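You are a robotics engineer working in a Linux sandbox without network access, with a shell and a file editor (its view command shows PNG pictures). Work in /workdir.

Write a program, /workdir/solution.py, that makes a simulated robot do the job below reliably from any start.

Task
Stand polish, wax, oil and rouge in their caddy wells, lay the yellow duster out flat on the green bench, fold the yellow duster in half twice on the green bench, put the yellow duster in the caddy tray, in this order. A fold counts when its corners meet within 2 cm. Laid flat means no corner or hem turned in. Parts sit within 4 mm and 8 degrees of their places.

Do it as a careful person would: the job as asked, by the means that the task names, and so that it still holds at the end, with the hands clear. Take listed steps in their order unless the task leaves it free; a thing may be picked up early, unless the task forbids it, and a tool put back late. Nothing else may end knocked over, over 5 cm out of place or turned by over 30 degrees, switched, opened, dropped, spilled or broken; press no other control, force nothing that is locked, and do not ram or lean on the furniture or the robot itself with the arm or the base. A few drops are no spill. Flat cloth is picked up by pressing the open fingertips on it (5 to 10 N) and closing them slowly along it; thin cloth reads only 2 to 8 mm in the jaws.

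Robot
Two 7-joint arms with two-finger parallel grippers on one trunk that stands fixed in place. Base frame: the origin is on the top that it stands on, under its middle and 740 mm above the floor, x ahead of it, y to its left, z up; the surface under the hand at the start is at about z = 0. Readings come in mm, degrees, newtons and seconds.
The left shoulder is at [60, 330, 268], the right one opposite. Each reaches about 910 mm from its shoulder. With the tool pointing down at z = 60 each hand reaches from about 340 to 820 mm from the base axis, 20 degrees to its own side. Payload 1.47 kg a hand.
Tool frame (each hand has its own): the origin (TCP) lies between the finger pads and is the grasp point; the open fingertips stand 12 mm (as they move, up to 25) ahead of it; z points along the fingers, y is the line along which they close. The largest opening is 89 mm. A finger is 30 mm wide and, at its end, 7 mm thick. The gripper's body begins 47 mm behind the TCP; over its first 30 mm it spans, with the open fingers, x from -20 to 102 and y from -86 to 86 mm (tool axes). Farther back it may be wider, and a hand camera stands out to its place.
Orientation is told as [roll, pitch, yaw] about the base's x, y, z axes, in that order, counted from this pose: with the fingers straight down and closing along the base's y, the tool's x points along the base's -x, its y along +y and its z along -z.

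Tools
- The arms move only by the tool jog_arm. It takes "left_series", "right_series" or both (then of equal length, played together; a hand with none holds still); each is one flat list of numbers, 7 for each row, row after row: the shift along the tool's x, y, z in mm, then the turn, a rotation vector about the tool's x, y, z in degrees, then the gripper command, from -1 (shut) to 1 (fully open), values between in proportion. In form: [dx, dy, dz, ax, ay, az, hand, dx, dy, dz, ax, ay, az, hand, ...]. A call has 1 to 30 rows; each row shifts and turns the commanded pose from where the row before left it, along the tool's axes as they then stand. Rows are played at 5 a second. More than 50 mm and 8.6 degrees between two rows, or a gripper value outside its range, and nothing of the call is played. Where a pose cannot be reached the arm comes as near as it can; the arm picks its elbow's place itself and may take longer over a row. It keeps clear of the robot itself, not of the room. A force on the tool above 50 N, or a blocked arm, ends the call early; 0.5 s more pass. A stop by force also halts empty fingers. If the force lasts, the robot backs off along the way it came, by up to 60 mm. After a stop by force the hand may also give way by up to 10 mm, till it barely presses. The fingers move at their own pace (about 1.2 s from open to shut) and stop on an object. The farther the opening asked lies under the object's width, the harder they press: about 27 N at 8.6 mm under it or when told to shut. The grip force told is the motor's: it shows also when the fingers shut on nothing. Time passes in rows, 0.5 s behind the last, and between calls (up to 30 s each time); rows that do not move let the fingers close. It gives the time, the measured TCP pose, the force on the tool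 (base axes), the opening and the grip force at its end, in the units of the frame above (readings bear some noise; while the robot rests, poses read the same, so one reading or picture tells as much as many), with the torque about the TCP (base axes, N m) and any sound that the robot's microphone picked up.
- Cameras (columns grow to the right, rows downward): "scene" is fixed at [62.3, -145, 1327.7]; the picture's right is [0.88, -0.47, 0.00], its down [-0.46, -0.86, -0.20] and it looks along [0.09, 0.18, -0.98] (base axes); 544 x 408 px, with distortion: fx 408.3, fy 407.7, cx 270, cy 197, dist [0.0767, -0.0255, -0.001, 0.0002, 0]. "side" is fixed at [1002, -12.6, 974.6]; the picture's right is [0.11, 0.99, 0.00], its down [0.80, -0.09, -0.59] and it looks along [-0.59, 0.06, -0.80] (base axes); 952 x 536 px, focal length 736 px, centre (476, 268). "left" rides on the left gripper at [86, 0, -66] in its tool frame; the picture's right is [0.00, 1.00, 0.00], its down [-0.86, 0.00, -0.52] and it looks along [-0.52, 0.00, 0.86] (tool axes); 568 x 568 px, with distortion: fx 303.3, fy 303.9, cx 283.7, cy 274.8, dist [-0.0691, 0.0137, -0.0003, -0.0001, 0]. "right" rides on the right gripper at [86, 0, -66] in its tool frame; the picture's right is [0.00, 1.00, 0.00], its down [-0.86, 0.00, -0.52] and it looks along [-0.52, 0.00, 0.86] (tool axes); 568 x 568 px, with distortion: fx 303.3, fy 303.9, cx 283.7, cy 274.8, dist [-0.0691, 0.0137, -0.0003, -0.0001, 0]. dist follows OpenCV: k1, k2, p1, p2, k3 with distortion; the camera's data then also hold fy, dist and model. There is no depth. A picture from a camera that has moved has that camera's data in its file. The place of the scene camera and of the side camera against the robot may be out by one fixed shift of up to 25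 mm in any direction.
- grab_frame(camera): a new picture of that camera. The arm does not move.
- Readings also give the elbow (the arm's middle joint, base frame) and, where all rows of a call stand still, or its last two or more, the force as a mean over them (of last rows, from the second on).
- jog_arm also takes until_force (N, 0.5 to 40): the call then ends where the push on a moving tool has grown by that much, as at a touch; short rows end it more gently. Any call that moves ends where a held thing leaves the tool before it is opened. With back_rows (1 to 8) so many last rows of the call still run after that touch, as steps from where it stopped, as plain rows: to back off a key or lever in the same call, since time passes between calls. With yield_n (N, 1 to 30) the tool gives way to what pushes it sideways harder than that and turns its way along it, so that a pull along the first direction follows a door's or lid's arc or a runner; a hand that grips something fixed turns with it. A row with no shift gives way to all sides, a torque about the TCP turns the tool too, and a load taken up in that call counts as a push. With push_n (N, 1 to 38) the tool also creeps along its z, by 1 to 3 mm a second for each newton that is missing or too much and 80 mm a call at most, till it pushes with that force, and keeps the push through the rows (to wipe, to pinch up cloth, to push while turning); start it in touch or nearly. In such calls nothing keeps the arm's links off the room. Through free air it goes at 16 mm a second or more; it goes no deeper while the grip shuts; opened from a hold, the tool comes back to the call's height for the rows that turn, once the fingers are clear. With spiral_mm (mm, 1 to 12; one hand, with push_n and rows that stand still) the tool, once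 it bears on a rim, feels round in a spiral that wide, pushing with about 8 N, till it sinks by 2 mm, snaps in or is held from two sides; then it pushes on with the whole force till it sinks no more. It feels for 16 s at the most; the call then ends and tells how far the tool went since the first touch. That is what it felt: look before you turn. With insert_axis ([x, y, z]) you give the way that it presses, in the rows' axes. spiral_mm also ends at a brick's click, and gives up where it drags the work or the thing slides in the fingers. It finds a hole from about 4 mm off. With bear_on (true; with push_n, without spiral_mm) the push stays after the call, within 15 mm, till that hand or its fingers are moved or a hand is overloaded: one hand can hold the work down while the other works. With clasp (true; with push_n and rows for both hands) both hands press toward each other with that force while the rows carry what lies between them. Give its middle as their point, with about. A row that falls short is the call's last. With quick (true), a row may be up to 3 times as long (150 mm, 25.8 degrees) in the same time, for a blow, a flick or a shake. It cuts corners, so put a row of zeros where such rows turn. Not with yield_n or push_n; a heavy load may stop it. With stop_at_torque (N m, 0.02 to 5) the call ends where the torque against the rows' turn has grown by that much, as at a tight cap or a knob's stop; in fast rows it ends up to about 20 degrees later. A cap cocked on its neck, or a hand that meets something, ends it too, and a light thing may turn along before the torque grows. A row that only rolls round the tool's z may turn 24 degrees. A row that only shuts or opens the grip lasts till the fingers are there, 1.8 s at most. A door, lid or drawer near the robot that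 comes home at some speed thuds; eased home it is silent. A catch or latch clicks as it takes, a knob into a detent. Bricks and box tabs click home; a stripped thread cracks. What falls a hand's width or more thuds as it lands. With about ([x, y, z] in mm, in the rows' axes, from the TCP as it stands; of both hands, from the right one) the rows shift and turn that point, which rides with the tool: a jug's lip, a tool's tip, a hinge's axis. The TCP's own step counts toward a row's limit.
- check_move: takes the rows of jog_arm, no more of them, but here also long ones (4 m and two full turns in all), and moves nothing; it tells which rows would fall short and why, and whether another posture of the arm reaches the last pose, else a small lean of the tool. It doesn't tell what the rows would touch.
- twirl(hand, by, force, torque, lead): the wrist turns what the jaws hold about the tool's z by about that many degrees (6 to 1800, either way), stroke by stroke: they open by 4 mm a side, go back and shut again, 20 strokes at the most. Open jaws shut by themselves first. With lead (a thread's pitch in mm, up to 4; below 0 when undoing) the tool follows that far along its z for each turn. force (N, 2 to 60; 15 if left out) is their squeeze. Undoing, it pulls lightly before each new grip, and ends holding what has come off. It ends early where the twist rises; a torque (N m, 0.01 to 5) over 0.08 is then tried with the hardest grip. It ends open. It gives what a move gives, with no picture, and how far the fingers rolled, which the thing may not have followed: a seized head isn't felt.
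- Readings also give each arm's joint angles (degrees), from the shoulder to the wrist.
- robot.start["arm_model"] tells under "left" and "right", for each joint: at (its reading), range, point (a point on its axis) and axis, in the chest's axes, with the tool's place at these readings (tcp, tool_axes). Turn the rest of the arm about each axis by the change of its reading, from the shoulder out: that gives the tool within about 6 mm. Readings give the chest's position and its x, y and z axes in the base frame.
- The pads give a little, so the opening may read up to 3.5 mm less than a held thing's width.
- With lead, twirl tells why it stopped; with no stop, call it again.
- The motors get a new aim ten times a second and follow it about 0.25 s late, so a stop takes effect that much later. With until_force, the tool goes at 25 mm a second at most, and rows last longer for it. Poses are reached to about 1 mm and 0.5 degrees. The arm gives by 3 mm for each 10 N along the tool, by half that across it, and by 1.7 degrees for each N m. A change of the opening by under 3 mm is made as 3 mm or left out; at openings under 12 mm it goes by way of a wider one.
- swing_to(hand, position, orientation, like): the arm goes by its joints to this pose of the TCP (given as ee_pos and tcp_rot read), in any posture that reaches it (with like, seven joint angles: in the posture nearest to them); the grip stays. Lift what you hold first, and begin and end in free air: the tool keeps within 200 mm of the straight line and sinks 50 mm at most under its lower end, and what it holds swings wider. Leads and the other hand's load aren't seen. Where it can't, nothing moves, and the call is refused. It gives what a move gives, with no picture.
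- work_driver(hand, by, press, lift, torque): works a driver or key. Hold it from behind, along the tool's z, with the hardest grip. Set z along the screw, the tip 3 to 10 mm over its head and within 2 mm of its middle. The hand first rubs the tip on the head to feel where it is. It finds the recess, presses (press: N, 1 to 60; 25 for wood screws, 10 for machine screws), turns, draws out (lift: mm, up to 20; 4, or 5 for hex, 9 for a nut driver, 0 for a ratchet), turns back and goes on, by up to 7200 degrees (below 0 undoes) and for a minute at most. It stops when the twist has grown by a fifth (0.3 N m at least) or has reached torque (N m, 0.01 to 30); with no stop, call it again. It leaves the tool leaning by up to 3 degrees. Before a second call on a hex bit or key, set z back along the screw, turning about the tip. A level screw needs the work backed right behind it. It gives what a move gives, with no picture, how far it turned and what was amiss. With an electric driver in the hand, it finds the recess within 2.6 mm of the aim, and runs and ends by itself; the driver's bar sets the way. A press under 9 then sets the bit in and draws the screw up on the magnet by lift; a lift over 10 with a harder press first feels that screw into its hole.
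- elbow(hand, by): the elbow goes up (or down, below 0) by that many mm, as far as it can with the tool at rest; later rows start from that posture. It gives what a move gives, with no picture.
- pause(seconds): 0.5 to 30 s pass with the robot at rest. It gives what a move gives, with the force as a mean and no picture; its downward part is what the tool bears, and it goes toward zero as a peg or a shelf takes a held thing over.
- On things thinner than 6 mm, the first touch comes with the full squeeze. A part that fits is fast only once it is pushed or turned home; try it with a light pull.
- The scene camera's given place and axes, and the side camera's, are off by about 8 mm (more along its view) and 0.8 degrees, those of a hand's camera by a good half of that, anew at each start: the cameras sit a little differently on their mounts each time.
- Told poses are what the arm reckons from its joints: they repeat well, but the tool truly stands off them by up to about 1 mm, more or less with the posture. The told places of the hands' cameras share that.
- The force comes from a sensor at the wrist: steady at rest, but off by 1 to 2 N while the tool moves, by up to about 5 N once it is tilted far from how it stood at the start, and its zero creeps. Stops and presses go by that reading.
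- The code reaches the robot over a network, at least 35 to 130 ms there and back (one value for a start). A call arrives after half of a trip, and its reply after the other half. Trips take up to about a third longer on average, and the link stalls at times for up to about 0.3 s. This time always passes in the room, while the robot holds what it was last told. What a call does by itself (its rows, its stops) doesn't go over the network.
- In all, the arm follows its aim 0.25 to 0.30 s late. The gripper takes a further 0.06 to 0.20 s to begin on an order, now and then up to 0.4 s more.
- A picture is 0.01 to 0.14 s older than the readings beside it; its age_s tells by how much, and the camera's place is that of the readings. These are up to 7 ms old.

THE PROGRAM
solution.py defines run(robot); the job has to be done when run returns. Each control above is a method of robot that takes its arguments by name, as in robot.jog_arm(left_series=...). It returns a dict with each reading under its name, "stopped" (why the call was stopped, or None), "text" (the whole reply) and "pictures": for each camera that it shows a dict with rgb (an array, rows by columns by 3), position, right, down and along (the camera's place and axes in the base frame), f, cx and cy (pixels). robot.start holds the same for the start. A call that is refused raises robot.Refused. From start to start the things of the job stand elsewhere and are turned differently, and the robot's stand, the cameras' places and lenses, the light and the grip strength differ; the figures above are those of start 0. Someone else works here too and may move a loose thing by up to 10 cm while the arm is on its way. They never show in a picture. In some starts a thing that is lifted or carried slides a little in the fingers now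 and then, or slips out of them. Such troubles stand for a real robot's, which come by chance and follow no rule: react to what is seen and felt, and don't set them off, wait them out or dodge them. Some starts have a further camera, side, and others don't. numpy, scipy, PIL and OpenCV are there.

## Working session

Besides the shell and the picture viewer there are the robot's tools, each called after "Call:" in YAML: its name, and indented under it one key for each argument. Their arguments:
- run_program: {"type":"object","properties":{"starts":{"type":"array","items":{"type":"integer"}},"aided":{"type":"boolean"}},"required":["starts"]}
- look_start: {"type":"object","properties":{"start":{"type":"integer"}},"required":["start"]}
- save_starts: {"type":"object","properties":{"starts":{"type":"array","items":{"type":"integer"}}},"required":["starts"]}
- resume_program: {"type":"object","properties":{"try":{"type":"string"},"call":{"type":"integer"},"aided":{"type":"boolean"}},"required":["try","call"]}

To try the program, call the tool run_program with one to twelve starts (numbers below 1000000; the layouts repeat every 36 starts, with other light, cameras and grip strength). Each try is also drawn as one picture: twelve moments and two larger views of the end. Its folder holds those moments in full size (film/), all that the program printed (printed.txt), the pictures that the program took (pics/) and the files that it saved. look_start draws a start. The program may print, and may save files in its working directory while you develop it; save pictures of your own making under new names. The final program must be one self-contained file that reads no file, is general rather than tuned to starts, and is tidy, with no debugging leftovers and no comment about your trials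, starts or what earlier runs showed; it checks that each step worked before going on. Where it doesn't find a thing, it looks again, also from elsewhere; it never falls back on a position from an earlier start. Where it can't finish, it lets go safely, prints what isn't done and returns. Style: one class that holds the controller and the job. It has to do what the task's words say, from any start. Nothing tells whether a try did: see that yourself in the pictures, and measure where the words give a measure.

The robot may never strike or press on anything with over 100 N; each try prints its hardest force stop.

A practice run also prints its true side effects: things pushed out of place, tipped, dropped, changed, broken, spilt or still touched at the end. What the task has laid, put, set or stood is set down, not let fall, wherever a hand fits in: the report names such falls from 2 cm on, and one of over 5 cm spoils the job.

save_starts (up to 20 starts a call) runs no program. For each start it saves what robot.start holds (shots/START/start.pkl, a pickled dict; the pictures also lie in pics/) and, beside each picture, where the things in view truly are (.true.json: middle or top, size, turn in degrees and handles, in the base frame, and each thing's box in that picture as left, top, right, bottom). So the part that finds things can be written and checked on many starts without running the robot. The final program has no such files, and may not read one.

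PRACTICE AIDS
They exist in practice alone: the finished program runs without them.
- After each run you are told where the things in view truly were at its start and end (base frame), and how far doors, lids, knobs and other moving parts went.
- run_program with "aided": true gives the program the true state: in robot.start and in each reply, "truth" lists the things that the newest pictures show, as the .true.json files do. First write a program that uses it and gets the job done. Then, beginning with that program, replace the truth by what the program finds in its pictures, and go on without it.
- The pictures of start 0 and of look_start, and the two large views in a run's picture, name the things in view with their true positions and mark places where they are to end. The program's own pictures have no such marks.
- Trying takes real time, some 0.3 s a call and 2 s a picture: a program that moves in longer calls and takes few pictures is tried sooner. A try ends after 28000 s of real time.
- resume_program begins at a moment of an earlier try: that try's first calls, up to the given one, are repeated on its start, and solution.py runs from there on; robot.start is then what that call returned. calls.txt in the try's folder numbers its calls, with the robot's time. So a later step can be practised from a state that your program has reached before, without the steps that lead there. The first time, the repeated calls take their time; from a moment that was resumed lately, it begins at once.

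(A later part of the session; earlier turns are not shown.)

```bash
cd /workdir; cat src/a_head.py src/b_motion.py; cat src/dev.py src/xb.py src/x8.py src/xr.py src/xn.py src/f_run.py
```

```text
"""Fill the polishing caddy, then spread the duster, fold it twice and lay it in the tray.

Lengths are in mm and angles in degrees, in the robot's base frame.
"""
import re

import cv2
import numpy as np
from scipy.spatial import cKDTree
from scipy.spatial.transform import Rotation

HANDS = ("left", "right")
SIDE_OF = {"left": 1, "right": -1}
SHOULDER = {"left": np.array([60.0, 330.0, 268.0]), "right": np.array([60.0, -330.0, 268.0])}
UPPER_ARM, FOREARM, WRIST_BACK, WRIST_ASIDE = 297.7, 351.2, 247.0, 76.0
REACH = 120.0, 636.0        # from the shoulder to the wrist
ELBOW_LEAN = 120.0          # an upper arm that leans farther back comes near the wall
USUAL_JOINTS = [0, -35, 0, 130, 0, 80, 0]
OPEN = 88.7
FINGERTIP = 25.0            # ahead of the TCP, with the jaws nearly shut
CAMERA = np.array([86.0, 0.0, -66.0])
FINGER_ROW = 340            # the hand camera sees its own fingers below this row
DOWN = np.diag([-1.0, 1.0, -1.0])
UP = np.array([0.0, 0.0, 1.0])

# The caddy in its own frame: the wells lie along y at the low end of x.
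CADDY_HALF, CADDY_TOP, CADDY_FLOOR = np.array([142.0, 112.0]), 41.0, 14.0
TRAY, TRAY_HALF = np.array([29.0, 0.0]), np.array([107.0, 106.0])
WELLS = {name: np.array([-109.0, y]) for name, y in (("polish", -85), ("wax", -23), ("oil", 29), ("rouge", 84))}

# Each part by its width in the jaws, the height of the grip over its foot, the paints that it is known
# by with their heights, and its profile from the foot up: (height, radius, paint up to there).
PLAIN, BLUE, RED, GREEN, ORANGE, BLACK, WHITE, BRIGHT = range(8)
PARTS = {
    "polish": dict(width=38, grip=57, keys=[(BLUE, 46), (RED, 91)], profile=[
        (0, 19, PLAIN), (27, 19, PLAIN), (66, 19, BLUE), (80, 9, PLAIN), (84, 11, PLAIN), (95, 11, RED), (95, 0, RED)]),
    "wax": dict(width=48, grip=52, keys=[(GREEN, 49)], lying=[(BRIGHT, 31), (GREEN, 49)], profile=[
        (0, 23.7, PLAIN), (18, 23.7, PLAIN), (43.5, 23.7, WHITE), (44, 24.2, GREEN), (50, 24.2, GREEN), (50, 0, GREEN)]),
    "oil": dict(width=20, grip=55, keys=[(ORANGE, 41), (BLACK, 64)], profile=[
        (0, 10, PLAIN), (30, 10, WHITE), (52, 10, ORANGE), (58, 10, PLAIN), (66, 5.5, BLACK), (73, 5.5, BLACK),
        (74, 2.8, PLAIN), (88, 1.6, PLAIN), (88, 0, PLAIN)]),
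    "rouge": dict(width=24, grip=61, keys=[(RED, 35)], profile=[
        (0, 11, RED), (1, 11.8, RED), (69, 11.8, RED), (70, 11, RED), (70, 0, RED)]),
}
BENCH_COLOUR = np.array([60.0, 88.0, 76.0])

DUSTER = 330.0              # length of a hem
BITE = 44.0                 # opening from which cloth is pinched
SAFE_LENGTH = 235.0         # so much of the duster on the bench holds what hangs over the edge
MAP_X, MAP_Y = (100, 700), (-480, 560)


class Hitch(Exception):
    """A step did not go as planned and has to be tried again."""


def rot(vector):
    return Rotation.from_rotvec(np.asarray(vector, float), degrees=True).as_matrix()


def unit(vector):
    vector = np.asarray(vector, float)
    return vector / np.maximum(np.linalg.norm(vector, axis=-1, keepdims=True), 1e-9)


def heading(vector):
    return np.degrees(np.arctan2(vector[1], vector[0]))


def toward(angle):
    return np.array([np.cos(np.radians(angle)), np.sin(np.radians(angle))])


def across(vector):
    """The plane vector turned a quarter turn to the left."""
    return np.asarray(vector) @ [[0.0, 1.0], [-1.0, 0.0]]


def ramp(value, low, high):
    return np.clip((value - low) / (high - low), 0, 1)


def fingertip(width):
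    """How far the fingertips stand ahead of the TCP at this opening."""
    return FINGERTIP * np.sqrt(1 - (width / 101) ** 2)


def tool(yaw, lean=(0.0, 0.0)):
    """Fingers down, the camera facing yaw; lean swings the fingertips toward +x and +y."""
    return rot([lean[1], -lean[0], 0]) @ rot([0, 0, yaw]) @ DOWN


class CaddyJob:
    """The controller of both arms and the job that they do."""

    def __init__(self, robot):
        self.robot = robot
        self.now = dict(robot.start)
        self.grip = {hand: OPEN for hand in HANDS}
        self.mount = np.zeros(6)        # shift and turn of the left camera from its told place
        self.balance = {}               # each camera's gains that give the bench its known colour
        self.meshes = {name: self.mesh(name) for name in PARTS}
        self.caddy = None               # x, y and turn
        self.poses = {}                 # of the parts, as last seen
        self.brink = None               # x of the bench's far edge
        self.board_edge = None          # y up to which the bench is clear
        self.spot = None                # middle of the place for the spread duster
        self.rounds = 70                # tries left for spreading it
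        self.overboard = False          # whether it may hang over the bench's edge
        self.rng = np.random.default_rng(0)

    # ---------------------------------------------------------------- arms

    def call(self, name, **arguments):
        try:
            reply = getattr(self.robot, name)(**arguments)
        except self.robot.Refused as refusal:
            raise Hitch(f"{name} was refused: {refusal}") from None
        self.now.update(reply)
        return reply

    def persist(self, step, *arguments, tries=3):
        """Do a step, beginning it anew after a hitch."""
        for _ in range(tries - 1):
            try:
                return step(*arguments)
            except Hitch as hitch:
                self.note("AGAIN", step.__name__, hitch)
                continue
        return step(*arguments)

    def pos(self, hand):
        return np.array(self.now[hand + "_ee_pos"], float)

    def ori(self, hand):
        return Rotation.from_euler("xyz", self.now[hand + "_tcp_rot"], degrees=True).as_matrix() @ DOWN

    def force(self, hand):
        return np.array(self.now[hand + "_wrist_force"], float)

    def opening(self, hand):
        return self.now[hand + "_opening"]

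    def has_cloth(self, hand):
        return self.grip[hand] == 0 and 1 < self.opening(hand) < 20

    @staticmethod
    def split(axes):
        """An orientation as the swing of the fingers out of the vertical and the yaw."""
        pivot = np.cross(axes[:, 2], UP)
        swing = unit(pivot) * np.degrees(np.arctan2(np.linalg.norm(pivot), -axes[2, 2]))
        return swing, heading((rot(-swing) @ axes @ DOWN)[:, 0])

    @staticmethod
    def arm_shape(hand, point, axes):
        """Azimuth of the arm's plane, angle of the upper arm in it, and distance to the wrist."""
        wrist = point - WRIST_BACK * axes[:, 2] - SHOULDER[hand]
        out = unit(wrist * [1, 1, 0])
        wrist = wrist + WRIST_ASIDE * unit(np.cross(axes[:, 2], np.cross(out, UP)))
        reach = np.linalg.norm(wrist)
        bend = np.arccos(np.clip((UPPER_ARM**2 + reach**2 - FOREARM**2) / (2 * UPPER_ARM * reach), -1, 1))
        return heading(out), np.degrees(bend + np.arctan2(wrist[2], wrist @ out)), reach

    def elbow_lean(self, hand, point, axes):
        """How far back the upper arm may lean; the arm does not always turn fully to the side."""
        wrist = point - WRIST_BACK * axes[:, 2]
        return self.arm_shape(hand, point - [0, 0.4 * (wrist[1] - SHOULDER[hand][1]), 0], axes)[1]

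    def can_reach(self, hand, point, axes):
        point = np.asarray(point, float)
        return self.elbow_lean(hand, point, axes) < ELBOW_LEAN + 3 and REACH[0] < self.arm_shape(hand, point, axes)[2] < REACH[1]

    def off_wall(self, hand, point, axes):
        """The point, moved out from the shoulder until the elbow keeps clear of the wall."""
        point = np.array(point, float)
        out = unit((point - SHOULDER[hand]) * [1, 0.4, 0])
        while self.elbow_lean(hand, point, axes) > ELBOW_LEAN:
            point += 2 * out
        return point

    def roll_at(self, hand, point, axes):
        """About what the last joint reads at this pose."""
        turn = self.split(axes)[1] - self.arm_shape(hand, point, axes)[0]
        return SIDE_OF[hand] * (turn % 360 - 180)

    def leg(self, hand, start, end):
        """The poses between two poses, as a function of the share of the way gone."""
        (swing0, yaw0), (swing1, yaw1) = self.split(start[1]), self.split(end[1])
        rolls = [SIDE_OF[hand] * self.roll_at(hand, *pose) for pose in (start, end)]
        if np.allclose(start[0], self.pos(hand)):
            rolls[0] += 360 * round((SIDE_OF[hand] * self.now[hand + "_joint angles"][6] - rolls[0]) / 360) * (abs(rolls[0]) > 120)
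        azimuth, most = self.arm_shape(hand, *start)[0], max(155, *np.abs(rolls))
        turn = rolls[1] - rolls[0] + self.arm_shape(hand, *end)[0] - azimuth
        slack = [np.linalg.norm(self.off_wall(hand, *pose) - pose[0]) for pose in (start, end)]

        def pose_at(share):
            point, swing = start[0] + share * (end[0] - start[0]), rot(swing0 + share * (swing1 - swing0))
            roll = rolls[0] + share * turn - self.arm_shape(hand, point, swing @ DOWN)[0] + azimuth
            axes = swing @ rot([0, 0, yaw0 + share * turn + np.clip(roll, -most, most) - roll]) @ DOWN
            push = self.off_wall(hand, point, axes) - point
            needed = np.linalg.norm(push) - np.interp(share, (0, 1), slack)
            return point + unit(push) * max(needed, 0), axes

        return pose_at, np.linalg.norm(end[0] - start[0]), np.hypot(turn, np.linalg.norm(swing1 - swing0))

    def rows_for(self, paths, step):
        """Rows for jog_arm, the waypoint that each leads to, and where they end.

        A path is a list of (point, axes, opening, least number of rows); None keeps what there is.
        """
        state = {hand: (self.pos(hand), self.ori(hand), self.grip[hand]) for hand in paths}
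        rows, leads = {hand: [] for hand in paths}, []
        for index, stage in enumerate(zip(*paths.values())):
            legs, count = {}, 1
            for hand, waypoint in zip(paths, stage):
                *goal, least = (*waypoint, None, None, None)[:4]
                goal = [old if new is None else np.asarray(new, float) for old, new in zip(state[hand], goal)]
                pose_at, length, angle = self.leg(hand, state[hand][:2], goal[:2])
                count = max(count, least or 1, int(np.ceil(length / step)), int(np.ceil(angle / 7.5)))
                legs[hand] = pose_at, state[hand][2] if least else goal[2], goal[2]
                state[hand] = goal
            while True:
                shares = np.linspace(0, 1, count + 1)
                poses = {hand: [pose_at(share) for share in shares] for hand, (pose_at, _, _) in legs.items()}
                if all(np.linalg.norm(b[0] - a[0]) < 49 and np.trace(a[1].T @ b[1]) > 1 + 2 * np.cos(np.radians(8.4))
                       for way in poses.values() for a, b in zip(way, way[1:])):
                    break
                count += 1
            leads += [index] * count
            for hand, way in poses.items():
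                for (p0, r0), (p1, r1), width in zip(way, way[1:], np.interp(shares[1:], (0, 1), legs[hand][1:])):
                    turn = Rotation.from_matrix(r0.T @ r1).as_rotvec(degrees=True)
                    rows[hand].append([*(r0.T @ (p1 - p0)), *turn, np.clip(2 * width / OPEN - 1, -1, 1)])
        return rows, leads, state

    def move(self, paths, step=40.0, **options):
        """Play the paths together. With options, returns why the call stopped, if it did."""
        rows, leads, ends = self.rows_for(paths, step)
        for first in range(0, len(leads), 30):
            series = {hand + "_series": np.ravel(rows[hand][first:first + 30]).tolist() for hand in paths}
            stopped = self.call("jog_arm", **series, **options)["stopped"]
            if stopped:
                break
        if stopped and "left the tool" in stopped:
            # Cloth that only settles in the jaws is told of in the same words.
            pinching = [hand for hand in paths if self.grip[hand] == 0]
            if not pinching or not all(map(self.has_cloth, pinching)):
                raise Hitch(stopped)
            row = re.search(r"row (\d+)", stopped)
            index = leads[min(first + (int(row[1]) - 1 if row else 30), len(leads) - 1)]
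            self.note("settled", stopped[:40], [self.opening(hand) for hand in paths])
            return self.move({hand: path[index:] for hand, path in paths.items()}, step, **options)
        if stopped and (not options or "limit" in stopped or "blocked" in stopped):
            raise Hitch(stopped)
        for hand, (point, _, width) in ends.items():
            self.grip[hand] = float(width)
            if not options and np.linalg.norm(self.pos(hand) - point) > 12:
                raise Hitch(f"the {hand} hand fell short")
        return stopped

    def go(self, hand, *waypoints, **options):
        return self.move({hand: waypoints}, **options)

    def straighten(self, hand):
        """Bring the elbow back over the line from the shoulder to the wrist."""
        azimuth = self.arm_shape(hand, self.pos(hand), self.ori(hand))[0]
        if abs(self.now[hand + "_joint angles"][0] + SIDE_OF[hand] * azimuth) > 30:
            self.call("elbow", hand=hand, by=150)

    def untangle(self, hand):
        """Swing an arm whose shoulder or wrist has turned over back into its usual posture."""
        joints = self.now[hand + "_joint angles"]
        if abs(joints[2]) > 95 or abs(joints[4]) > 110 or joints[5] < 0:
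            self.note("untangle", hand, joints)
            self.go(hand, ([*self.pos(hand)[:2], max(self.pos(hand)[2], 300)],), yield_n=30)
            self.call("swing_to", hand=hand, position=self.park(hand)[0], orientation=[0, 0, 180], like=USUAL_JOINTS)

    @staticmethod
    def viewpoint(eye, target, yaw):
        """Tool pose that puts the camera at eye, the part of its picture above the fingers on target."""
        along = unit(np.subtract(target, eye))
        right = np.r_[across(toward(yaw)), 0]
        right = unit(right - along * (right @ along))
        axes = np.column_stack([np.cross(right, along), right, along]) @ rot([0, 12, 0])
        return eye - axes @ CAMERA, axes

    def park(self, hand):
        point = [370, 330, 300] if hand == "left" else [370, -430, 260]
        return point, tool(180), OPEN



import time, pickle, json
class Dev(CaddyJob):
    def __init__(self, robot):
        super().__init__(robot); self.n = 0; self.t0 = time.time(); self.tag = ""
        for h in HANDS:
            o = self.opening(h); self.grip[h] = OPEN if o > 80 else 0 if o < 15 else o
    def call(self, name, **kw):
        r = super().call(name, **kw); self.n += 1
        if name == "grab_frame":
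            cam = kw["camera"]; d = dict(r["pictures"][cam])
            d.update(tag=self.tag, cam=cam, truth=r.get("truth"), n=self.n, mount=self.mount, caddy=self.caddy, spot=self.spot, now={k: v for k, v in self.now.items() if k.startswith(("left", "right"))})
            d["rgb"] = cv2.imencode(".png", d["rgb"][..., ::-1])[1].tobytes()
            pickle.dump(d, open("p%03d_%s_%s.pkl" % (self.n, cam, self.tag), "wb"))
        elif name != "check_move":
            print(self.n, r["t"], name, r["stopped"], *[(self.now[h + "_ee_pos"], self.now[h + "_joint angles"], self.now[h + "_elbow"], self.now[h + "_opening"], self.now[h + "_wrist_force"]) for h in HANDS], file=open("moves.txt", "a"))
            for h in HANDS:
                if r[h + "_elbow"][0] < -100: self.note("ELBOW", h, r[h + "_elbow"], self.pos(h))
        return r
    def note(self, *a):
        f = lambda x: np.round(x, 1).tolist() if isinstance(x, (np.ndarray, float, np.floating)) else [f(y) for y in x] if isinstance(x, (list, tuple)) else {k: f(v) for k, v in x.items()} if isinstance(x, dict) else x
        print("[%d %.0fs %.0fr]" % (self.n, self.now["t"], time.time() - self.t0), *[f(x) for x in a], file=open("log.txt", "a"))
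    def mark(self, tag): self.tag = tag
    def tr(self, name):
        for t in self.now.get("truth") or []:
            if name in t["name"]: return t
    def snap(self, cam, tag):
        self.tag = tag
        try: self.call("grab_frame", camera=cam)
        except Hitch: return
        t = self.tr("duster")
        if t: self.note("snap", tag, np.array(t["own_corners"]).astype(int), t["top_z"], t["lies_open"])
FULL = dict(polish='brass polish bottle', wax='wax tin', oil='small oil bottle', rouge='red rouge bar')
class TimeUp(Exception): pass
class X(Dev):
    limit = 2100
    def mark(self, tag):
        self.tag = tag
        if tag == "look" and time.time() - self.t0 > self.limit: raise TimeUp
    def picture(self, camera="left"):
        v = Dev.picture(self, camera); key = self.tag.split("_")[0]
        if key in FULL:
            t = self.tr(FULL[key])
            if t: self.note("PART", self.tag, t["centre"], t["yaw"], t["tilt"])
        elif key not in ("survey", "obl") and self.tr("duster"):
            t = self.tr("duster"); c = np.array(t["own_corners"])
            self.note("TRUE", self.tag, c.astype(int), t["top_z"], 100 * t["lies_open"], "max", np.linalg.norm(c - c[:, None], axis=2).max())
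        return v
    def f2(self):
        v = self.v["f2"]; v = v if isinstance(v, tuple) else v.pop(0) if self.v.get("seq") else v[self.rng.integers(len(v))]
        self.note("F2", v); return v
    def check_fold(self, place, folds, floor=0.0):
        tag = self.tag
        if folds == 2:
            self.tag = "obl_" + tag; c = np.add(place, [-84, -84] if floor else [125, 20])
            try: self.look_from([c[0] + (60 if floor else -15), c[1] + (20 if floor else 60), floor + 175], [*c, floor], 180 if floor else 230)
            except Hitch as e: self.note("obl", e)
            self.tag = tag
        try: return Dev.check_fold(self, place, folds, floor)
        except Hitch as e:
            t = self.tr("duster"); c = np.array(t["own_corners"]) if t else None
            if folds == 2 and not floor and t and np.linalg.norm(c - c[:, None], axis=2).max() < 36 and hasattr(self, "last"):
                self.note("HITCH", "ignored", e); return self.last
            raise
    def quadrangle(self, ring):
        r = Dev.quadrangle(ring); self.last = r[0]; return r
def run(robot):
    j = X(robot); j.rng = rng = np.random.default_rng(int(robot.start["pictures"]["left"]["rgb"].sum())); j.limit = 3000
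    j.v = dict(f2=[(57, 10, 12), (60, 10, 12), (60, 10, 12), (63, 10, 12)], ov=41, cl=(27, 40, 50), dr=(15, 28))
    try: j.note("MISSING", j.persist(j.fill_wells))
    except Hitch as e: j.note("FAILED", e)
    try:
        while True:
            j.rounds = 70
            try: j.see_to_duster(); j.note("STOWED")
            except Hitch as e: j.note("FAILED", e); break
    except TimeUp: pass
def run(robot):
    import os
    j = X(robot); j.rng = rng = np.random.default_rng(int.from_bytes(os.urandom(4), "little"))
    key = min(STATES, key=lambda k: abs(k[3] - robot.start["t"]) + np.abs(np.subtract(k[:3], robot.start["left_joint angles"][:3])).sum())
    tag, mount, caddy, spot, _ = STATES[key]
    j.mount, j.caddy, j.spot = map(np.array, (mount, caddy, spot)); j.brink, j.board_edge = j.spot + [179, 200]; j.splay = 0
    j.v = dict(f2=(35, 52, 14), stop=0)
    try:
        q = open("/workdir/exp/queue.txt").read().splitlines(); j.v.update(eval("dict(%s)" % q[0])); open("/workdir/exp/queue.txt", "w").write("\n".join(q[1:]))
    except Exception as e: j.note("no queue", e)
    j.note("VARIANT", j.v)
    view = j.develop(dict(robot.start["pictures"]["left"], opening=88))
    corners = j.quadrangle(j.outline(view, 4 if tag == "fold1" else 8))[0]
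    try:
        corners = getattr(j, j.v.get("mode", "fold_again"))(corners) if tag == "fold1" else corners
        if not j.v["stop"]: j.stow(corners); j.note("STOWED")
    except Hitch as e: j.note("CYCLE HITCH", e)
def fold_cone(self, corners):
    ends = self.midline(corners, toward(0))
    line = unit(ends[0] - ends[1]); tilt, width, inset = self.v["cone"]
    self.move({"right": [self.park("right")]})
    self.pinch({"left": (ends[1] + inset * line, heading(line))}, width)
    y = self.board_edge - 145
    def at(x, z, lean): return [x, y, z], tool(90, (lean, 0)) @ rot([0, tilt, 0])
    p = self.pos("left")
    self.go("left", (p + [20, 0, 80],), step=20)
    self.snap("side", "up")
    self.go("left", ([p[0] + 70, p[1], 280],), step=20)
    self.snap("side", "up")
    self.go("left", at(520, 280, 0), at(self.brink + 26, 265, 15), (None, None, None, 5), step=20)
    self.snap("side", "hung"); self.snap("left", "hung")
    end = self.brink - 245
    self.go("left", at(self.brink + 26, 80, 18), at(self.brink - 34, 55, 18), at(end, 38, 20), step=25)
    self.snap("side", "laid")
    self.grip["left"] = 2.0
    self.go("left", (*at(end - 10, 40, 20), 40, 4), (None, None, None, 2), at(end - 10, 75, 20), at(end - 10, 130, 20), step=25)
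    self.mark("fold2")
    return self.check_fold(np.array([end + 100, y]), 2)
X.fold_cone = fold_cone


def run(robot):
    undone = CaddyJob(robot).work()
    print("Not done: " + "; ".join(undone) if undone else "The job is done.")
```

```bash
cd /workdir; cat dev/pk.py; python3 dev/pk.py n2 3 0.9 '044_start13/p*'; python3 dev/pk.py n3 4 0.7 '042_start13/p*'; ls runs/042_start13; cat runs/044_start13/log.txt
```

```text
import sys
sys.path.insert(0,'/workdir/dev')
from common import *
out,cols,sc=sys.argv[1],int(sys.argv[2]),float(sys.argv[3])
ims=[]
for p in sys.argv[4:]:
    for d in loads(p+'.pkl'):
        im=d['rgb'];f=d['file']
        if im.shape[1]==952: im=im[:,192:760]
        im=np.ascontiguousarray(im)
        cv2.putText(im,f.split('/')[3].replace('_start','s')+' '+os.path.basename(f)[1:-4],(5,25),0,0.8,(255,60,60),2); ims.append(im)
sheet(ims,cols,'/workdir/viz/'+out+'.png',sc); print(len(ims))
3
7
calls.txt
film
film.png
log.txt
moves.txt
p009_side_up.pkl
p011_side_up.pkl
p013_side_hung.pkl
p014_left_hung.pkl
p016_side_laid.pkl
p020_left_obl_fold2.pkl
p022_left_fold2.pkl
pics
printed.txt
solution.py
[0 430s 0r] VARIANT {'f2': [48, 52, 14], 'stop': 0}
[0 430s 0r] F2 [48, 52, 14]
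[5 448s 73r] pinched [['left', [415.9, -83.1, 26.7], [0.4, 1.8, 8.8], 8.6]]
[6 450s 83r] lifted [4.0]
[10 459s 153r] snap hung [[667, -64, 31], [643, -80, 35], [645, -89, 30], [652, -85, 30]] 263.0 0.1
[17 476s 214r] TRUE fold2 [[562, -38, 1], [556, -72, 1], [559, -79, 3], [563, -65, 1]] 26.0 28.0 max 41.2
[17 476s 214r] folded [[438.1, -183.3], [570.1, -64.8], [445.6, 55.4], [322.2, -62.2]] excess [2.6, 5.4, 8.0, 12.3] blunt 13.1 wavy 10.3 rough 11.699999809265137
[17 476s 214r] CYCLE HITCH the duster's corners do not meet
```

View /workdir/viz/n2.png

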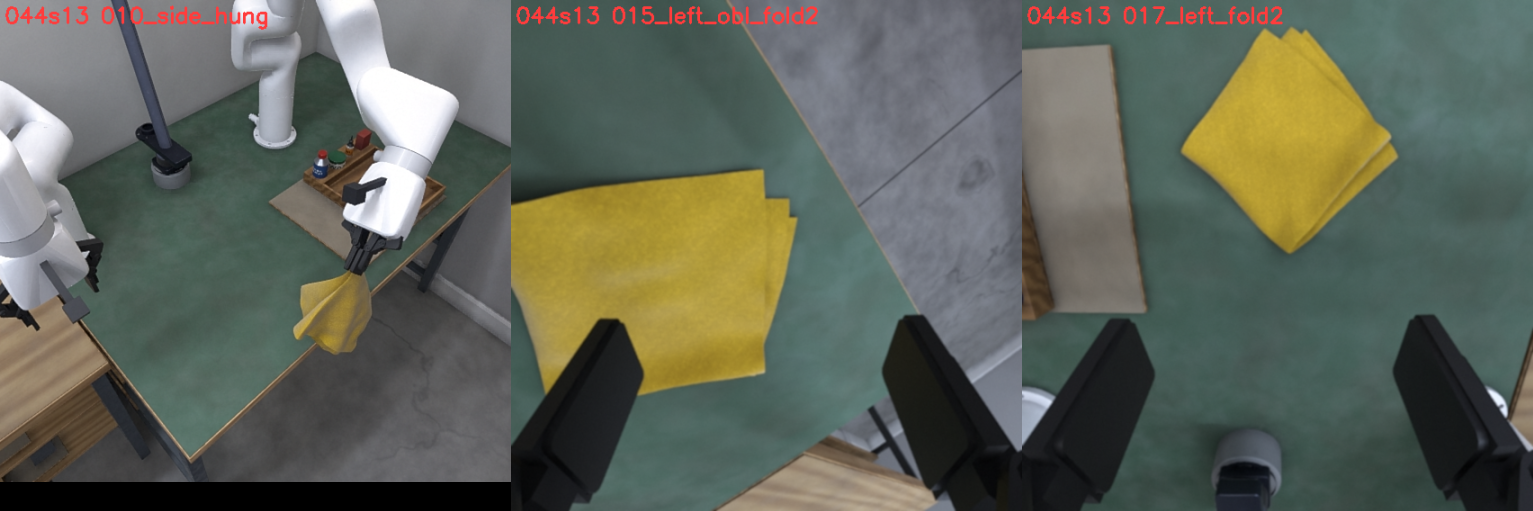

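View /workdir/viz/n3.png

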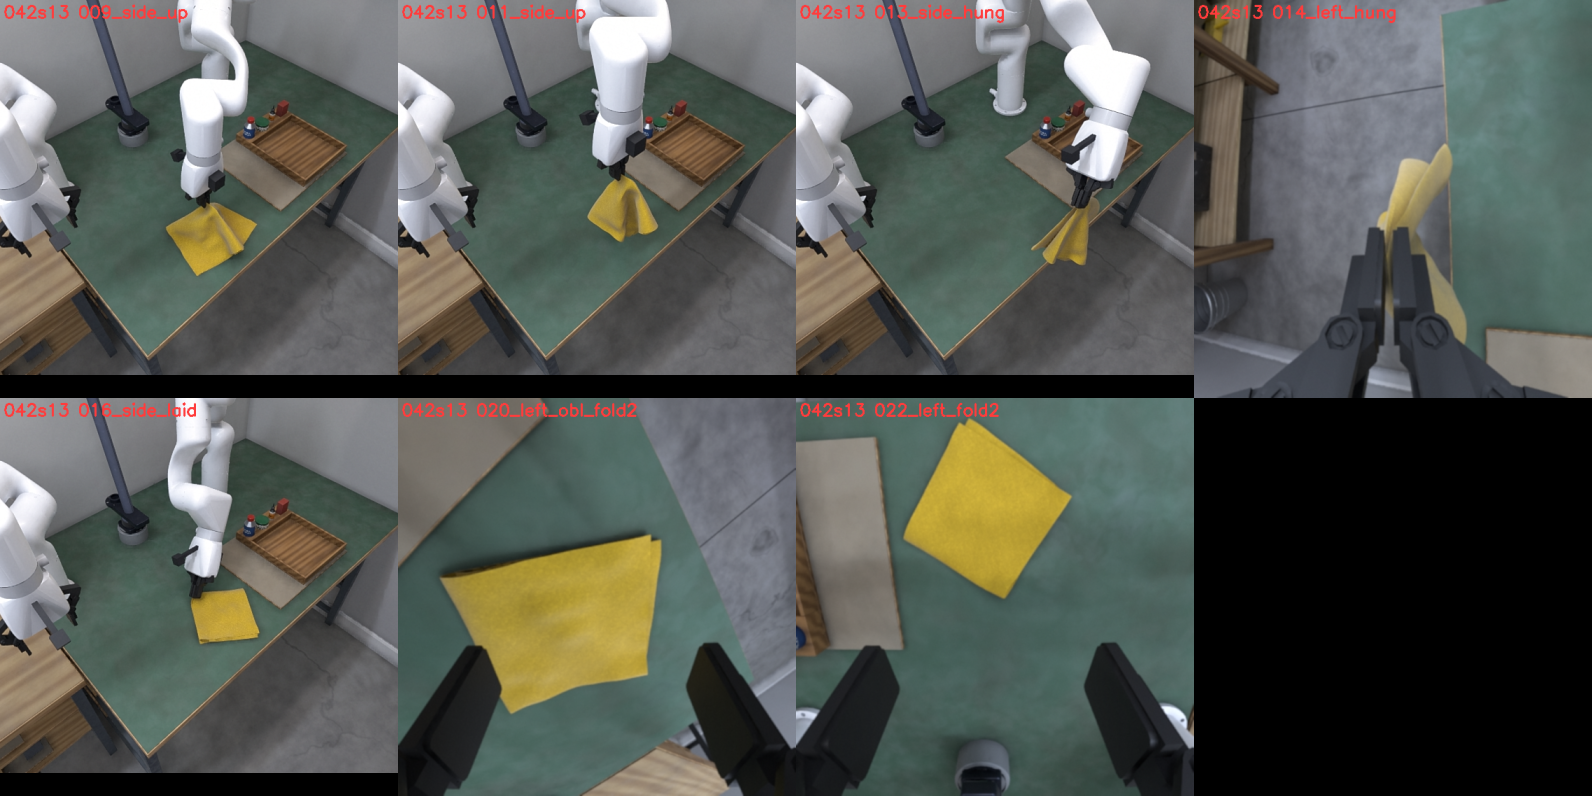

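```bash
cd /workdir; cat runs/042_start13/log.txt; for r in $(seq 26 40); do d=$(ls -d runs/0${r}_* 2>/dev/null); for x in $d; do echo "== $x"; grep -E "VARIANT|F2|pinched|lifted|TRUE fold2|TRUE stowed|HITCH" $x/log.txt | cut -c1-220 | head -8; done; done 2>/dev/null | head -150
```

```text
[0 430s 0r] VARIANT {'f2': [60, 12, 6], 'ov': 41, 'cl': [27, 40, 50], 'dr': [15, 28], 'stop': 1, 'mode': 'fold_cone', 'cone': [35, 52, 14]}
[6 445s 40r] pinched [['left', [415.8, -84.4, 26.5], [0.0, 1.8, 10.5], 3.6]]
[7 446s 46r] lifted [3.6]
[9 448s 62r] snap up [[533, -195, 2], [531, 35, 3], [532, 37, 1], [534, -193, 1]] 127.0 0.3
[11 450s 79r] snap up [[537, -80, 67], [537, -56, 70], [538, -64, 59], [536, -71, 62]] 273.0 0.1
[13 456s 112r] snap hung [[661, -6, 35], [628, -9, 33], [639, -14, 29], [644, -20, 29]] 260.0 0.1
[14 456s 114r] snap hung [[672, -2, 37], [639, -7, 34], [650, -11, 30], [655, -17, 29]] 260.0 0.1
[16 461s 144r] snap laid [[562, 12, 6], [561, 9, 1], [565, 1, 2], [567, 0, 4]] 34.0 0.3
[22 473s 164r] TRUE fold2 [[562, 12, 6], [561, 9, 1], [566, 1, 2], [568, 0, 4]] 18.0 27.0 max 13.6
[22 473s 164r] folded [[468.6, -130.4], [569.6, 5.7], [423.4, 98.3], [329.6, -41.6]] excess [-0.0, 3.5, 4.5, 8.0] blunt 10.0 wavy 9.0
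== runs/026_start13
[0 430s 0r] VARIANT {'f2': [50, 19, 4], 're': [34, 4, 1], 'st': [60, 10, 2], 'dr': [70, 100, 60, 25]}
[5 446s 75r] pinched [['left', [568.6, -85.6, 27.4], [-0.6, 2.7, 18.9], 8.3], ['right', [422.3, -75.1, 30.0], [-0.8, 4.0, 20.1], 7.6]]
[6 447s 84r] lifted [2.5, 3.2]
[7 447s 86r] snap lifted2 [[573, -233, 3], [574, 64, 3], [575, 67, 1], [573, -233, 1]] 40.0 0.5
[23 484s 257r] TRUE fold2 [[552, 75, 1], [541, 70, 1], [611, -99, 7], [610, -28, -1]] 27.0 30.0 max 183.8
[23 484s 257r] CYCLE HITCH the duster's corners do not meet
== runs/027_start13
[0 430s 0r] VARIANT {'f2': [70, 12, 6], 're': [34, 4, 1], 'st': [60, 10, 2], 'dr': [70, 100, 60, 25]}
[5 455s 156r] pinched [['left', [563.7, -86.3, 27.3], [0.2, -0.9, 12.4], 6.8], ['right', [418.1, -80.3, 29.5], [-0.7, -1.1, 14.4], 7.2]]
[6 456s 168r] lifted [4.0, 6.8]
[7 456s 170r] snap lifted2 [[571, -212, 2], [569, 45, 2], [565, 55, 1], [570, -209, 1]] 60.0 0.4
[19 482s 298r] TRUE fold2 [[550, 71, 3], [542, 65, 1], [571, 47, 1], [549, 68, 2]] 20.0 28.0 max 34.1
[25 495s 339r] pinched [['left', [435.0, -18.5, 28.6], [-3.0, 0.3, 10.0], 11.5]]
[26 496s 350r] lifted [3.6]
[38 521s 465r] TRUE stowed [[512, 287, 16], [496, 261, 16], [477, 249, 16], [503, 276, 16]] 43.0 27.0 max 51.7
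== runs/028_start13
[0 430s 0r] VARIANT {'st': [60, 10, 2], 'dr': [25, 70], 'rel': [35, 20], 'arc': [0.7, 12, 3], 'a': 1}
[7 444s 42r] pinched [['right', [485.1, -199.1, 26.8], [-0.1, -2.6, 8.5], 3.2]]
[8 445s 48r] lifted [3.2]
[13 456s 105r] CYCLE HITCH the right hand fell short
== runs/029_start13
[0 430s 0r] VARIANT {'st': [60, 10, 2], 'dr': [25, 70], 'rel': [45, 18, 20], 'arc': [0.7, 16, 3, 60], 'stop': 0}
[5 440s 35r] pinched [['left', [482.7, -203.7, 26.4], [-0.3, -2.5, 9.4], 4.3]]
[6 441s 41r] lifted [3.6]
[17 461s 126r] TRUE fold2 [[551, 89, 13], [568, 77, 3], [568, 79, 1], [565, 66, 9]] 28.0 26.0 max 27.2
[23 472s 174r] pinched [['left', [488.8, 27.9, 27.6], [0.4, 2.5, 8.5], 7.9]]
[24 473s 180r] lifted [7.9]
[34 495s 290r] TRUE stowed [[498, 465, 18], [507, 446, 15], [510, 409, 15], [506, 447, 23]] 40.0 26.0 max 57.3
[34 495s 290r] CYCLE HITCH the duster is not within the tray
== runs/030_start13
[0 430s 0r] VARIANT {'st': [42, 10, 2], 'dr': [25, 70], 'rel': [45, 18, 20], 'arc': [0.7, 16, 3, 60], 'stop': 0}
[5 441s 40r] pinched [['left', [483.6, -221.6, 26.5], [1.3, -2.2, 9.3], 4.3]]
[6 442s 45r] lifted [4.0]
[16 463s 133r] TRUE fold2 [[557, 47, 25], [564, 73, 3], [565, 76, 1], [473, -36, 11]] 36.0 25.0 max 145.3
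[22 475s 193r] pinched [['left', [482.8, 44.6, 29.2], [0.2, 2.9, 8.9], 5.0]]
[23 476s 199r] lifted [4.3]
[33 498s 286r] TRUE stowed [[463, 436, 15], [520, 139, 10], [509, 115, 10], [418, 330, 24]] 54.0 45.0 max 324.3
[33 498s 286r] CYCLE HITCH the duster's corners do not meet
== runs/031_start3
[0 569s 0r] VARIANT {'f2': [60, 12, 6], 'tw': [80, 6, 40], 'st': [60, 10, 2], 'dr': [25, 70, 25], 'stop': 0, 'a': 1}
[16 600s 85r] pinched [['left', [433.1, 35.1, 27.9], [1.1, 2.0, 9.2], 3.6]]
[17 601s 91r] lifted [3.6]
[27 619s 163r] TRUE stowed [[520, 270, 15], [522, 278, 16], [496, 248, 15], [493, 247, 26]] 53.0 26.0 max 43.6
[27 619s 163r] CYCLE HITCH the duster's corners do not meet
== runs/032_start3
[0 569s 0r] VARIANT {'f2': [60, 12, 6], 'st': [50, 9, 4, 26], 'dr': [13, 8], 'stop': 0}
[6 582s 58r] pinched [['left', [443.6, 44.2, 28.9], [-2.0, -1.6, 8.7], 12.3], ['right', [442.6, -90.0, 31.1], [-2.6, 0.5, 9.4], 6.4]]
[7 583s 66r] lifted [12.0, 4.8]
[22 614s 236r] CYCLE HITCH stopped in row 2 (left hand): the held thing left the tool; the commanded pose is now the measured one
== runs/033_start3
[0 569s 0r] VARIANT {'f2': [60, 12, 6], 'st': [60, 9, 3], 'dr': [20, -125, 68], 'stop': 0}
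[5 579s 38r] pinched [['left', [539.8, 23.5, 28.2], [1.6, 1.0, 9.3], 3.6]]
[6 580s 42r] lifted [3.6]
[19 604s 148r] TRUE stowed [[507, 427, 15], [502, 429, 17], [501, 256, 22], [496, 410, 20]] 67.0 27.0 max 173.1
[19 604s 148r] CYCLE HITCH the duster's corners do not meet
== runs/034_start3
[0 569s 0r] VARIANT {'f2': [60, 12, 6], 'ov': 38, 'cl': [27, 36, 48], 'dr': [15, -125, 80, 30], 'stop': 0}
[11 589s 60r] CYCLE HITCH stopped in row 5 (left hand): the force on the tool passed its limit at 59 N (the readings are from after the stop); the commanded pose is now the measured one
== runs/035_start3
[0 569s 0r] VARIANT {'f2': [60, 12, 6], 'ov': 52, 'cl': [27, 40, 52], 'dr': [15, -120, 80, 28], 'stop': 0}
[11 592s 52r] pinched [['left', [626.9, 42.4, 14.2], [0.5, -0.6, 1.4], 4.8]]
[25 618s 157r] TRUE stowed [[497, 460, 45], [496, 459, 46], [487, 454, 17], [501, 449, 28]] 46.0 27.0 max 30.8
[25 618s 157r] CYCLE HITCH the duster is not within the tray
== runs/036_start3
[0 569s 0r] VARIANT {'f2': [60, 12, 6], 'ov': 41, 'cl': [27, 40, 50], 'dr': [15, 28], 'stop': 0}
[11 592s 39r] pinched [['left', [625.1, 43.4, 16.0], [0.1, -1.2, 4.3], 4.8]]
[25 624s 133r] TRUE stowed [[344, 273, 18], [345, 275, 20], [350, 277, 15], [345, 282, 18]] 32.0 26.0 max 9.1
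== runs/037_start13
[0 430s 0r] VARIANT {'f2': [60, 10, 12], 'ov': 41, 'cl': [27, 40, 50], 'dr': [15, 28], 'stop': 1}
[5 449s 73r] pinched [['left', [557.2, -84.6, 27.4], [-0.3, 0.9, 10.0], 6.1], ['right', [416.0, -80.0, 30.1], [0.5, 0.0, 9.7], 4.3]]
[6 451s 82r] lifted [5.8, 3.2]
[7 451s 84r] snap lifted2 [[565, -227, 2], [569, 56, 3], [570, 58, 1], [565, -225, 1]] 53.0 0.4
[19 475s 217r] TRUE fold2 [[572, 64, 5], [562, 65, 1], [569, 65, 2], [572, 63, 3]] 17.0 26.0 max 10.8
== runs/038_start13
[0 430s 0r] VARIANT {'f2': [86, 10, 12], 'ov': 41, 'cl': [27, 40, 50], 'dr': [15, 28], 'stop': 1}
[5 451s 86r] pinched [['left', [556.7, -84.8, 27.2], [-0.2, 0.7, 9.8], 6.1], ['right', [412.1, -80.2, 28.9], [-1.4, 0.8, 11.0], 4.7]]
[6 452s 95r] lifted [3.6, 4.7]
[7 452s 98r] snap lifted2 [[571, -211, 2], [571, 42, 2], [570, 50, 1], [568, -216, 1]] 62.0 0.4
[19 478s 211r] TRUE fold2 [[552, 71, 5], [539, 70, 2], [560, 64, 1], [560, 66, 2]] 17.0 27.0 max 21.9
== runs/039_start13
[0 430s 0r] VARIANT {'f2': [78, 8, 14], 'ov': 41, 'cl': [27, 40, 50], 'dr': [15, 28], 'stop': 1}
[5 450s 80r] pinched [['left', [553.6, -86.7, 27.3], [-1.2, -1.8, 8.9], 6.5], ['right', [413.2, -81.0, 29.0], [-0.6, 0.4, 8.2], 7.6]]
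[6 451s 90r] lifted [3.6, 7.2]
[7 451s 92r] snap lifted2 [[569, -209, 2], [567, 41, 1], [558, 61, 1], [569, -208, 1]] 62.0 0.4
[19 476s 203r] TRUE fold2 [[551, 73, 3], [541, 67, 1], [576, 43, 1], [551, 72, 1]] 27.0 27.0 max 42.4
[19 476s 204r] HITCH ignored the duster's corners do not meet
== runs/040_start13
[0 430s 0r] VARIANT {'f2': [[50, 19, 4], [78, 8, 14], [60, 10, 12], [60, 10, 12]], 'ov': 41, 'cl': [27, 40, 50], 'dr': [15, 28], 'stop': 0, 'seq': 1}
[0 430s 0r] F2 [50, 19, 4]
[5 447s 73r] pinched [['left', [568.4, -86.0, 27.0], [-0.8, 1.7, 18.9], 3.2], ['right', [420.3, -76.4, 29.2], [-0.9, 1.5, 20.3], 4.3]]
[6 448s 79r] lifted [2.9, 4.0]
[7 448s 81r] snap lifted2 [[571, -233, 3], [577, 59, 3], [578, 62, 1], [571, -232, 1]] 40.0 0.4
[13 464s 138r] CYCLE HITCH the duster's corners do not meet
```

```bash
cd /workdir; sed -n '/def fold/,/putting it in the tray/p' exp/src_041/e_cloth.py; for f in exp/e_cloth_old.py exp/e_cloth_016.py exp/e_cloth_021.py exp/e_cloth_027.py exp/e_cloth_031.py; do echo $f; grep -n -A1 "def fold" $f; done
```

```text
    def fold_once(self, corners):
        """Lift the duster by its middle line, so that its halves hang together, and lay it down."""
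        ends = self.midline(corners, toward(90))
        line, twist = unit(ends[0] - ends[1]), {"left": 180, "right": 0}
        self.pinch({hand: (end - SIDE_OF[hand] * 14 * line, heading(line) + twist[hand]) for hand, end in zip(HANDS, ends)}, 52)
        middle, angle, gap = self.bar()
        self.carry([([*middle[:2], 200], angle, gap)], twist)
        place = self.lay_folded(self.spot[1], gap, twist)
        self.mark("fold1")
        return self.check_fold(place, 1)

    def unpinch(self):
        """Set a freshly pinched ridge down again and smooth it out."""
        self.move({hand: [(self.pos(hand) - 33 * UP,)] for hand in HANDS}, step=5, until_force=6)
        self.grip.update(dict.fromkeys(HANDS, 2.0))
        self.move({hand: [(None, None, None, 3), (None, None, 85, 18), (None, None, None, 2)] for hand in HANDS}, push_n=9)
        self.persist(self.lift_off, HANDS)

    def fold_again(self, corners):
        """The same across the strip, once the jaws at its open side read both layers."""
        twist = {"left": 180, "right": 180}
        for tries_left in range(3, -1, -1):
            ends = self.midline(corners, toward(0))
            line, (width, push, inset) = unit(ends[0] - ends[1]), self.f2()
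            self.pinch({"left": (ends[0] - inset * line, heading(line) + 180), "right": (ends[1] + 14 * line, heading(line) + 180)}, width, push, 22)
            self.snap("left", "lifted2")
            if 4.4 < self.opening("left") < 6.6 or not tries_left:
                break
            self.unpinch()
            self.mark("fold1")
            corners = self.check_fold(corners.mean(0), 1)
        (middle, angle, gap), y = self.bar(), self.board_edge - 140
        self.carry([([*middle[:2], 205], angle, gap)], twist)
        self.swing_bar(np.array([480, y, 205]), 90, gap, twist)
        self.note("hanging", [self.opening(hand) for hand in HANDS])
        place = self.lay_folded(y, gap, twist)
        self.mark("fold2")
        return self.check_fold(place, 2)

    # ---------------------------------------------------------------- putting it in the tray
exp/e_cloth_old.py
202:    def fold(self, corners, angle, twist, start):
203-        """Lift the duster by its middle line and trail both halves down to the same side."""
exp/e_cloth_016.py
256:    def fold_once(self, corners):
257-        ends = self.midline(corners, toward(0))
--
265:    def fold_again(self, corners, width=60, push=20, bias=0.0):
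266-        ends = self.midline(corners, toward(90))
exp/e_cloth_021.py
303:    def fold_once(self, corners):
304-        """Lift the duster by its middle line, so that its halves hang together, and lay it down to the left."""
--
316:    def fold_again(self, corners):
317-        """The same across the strip, which is laid down away from the robot."""
exp/e_cloth_027.py
353:    def fold_once(self, corners):
354-        """Lift the duster by its middle line, so that its halves hang together, and lay it down."""
--
364:    def fold_again(self, corners):
365-        """The same across the strip."""
exp/e_cloth_031.py
353:    def fold_once(self, corners):
354-        """Lift the duster by its middle line, so that its halves hang together, and lay it down."""
--
364:    def fold_again(self, corners):
365-        """The same across the strip."""
```

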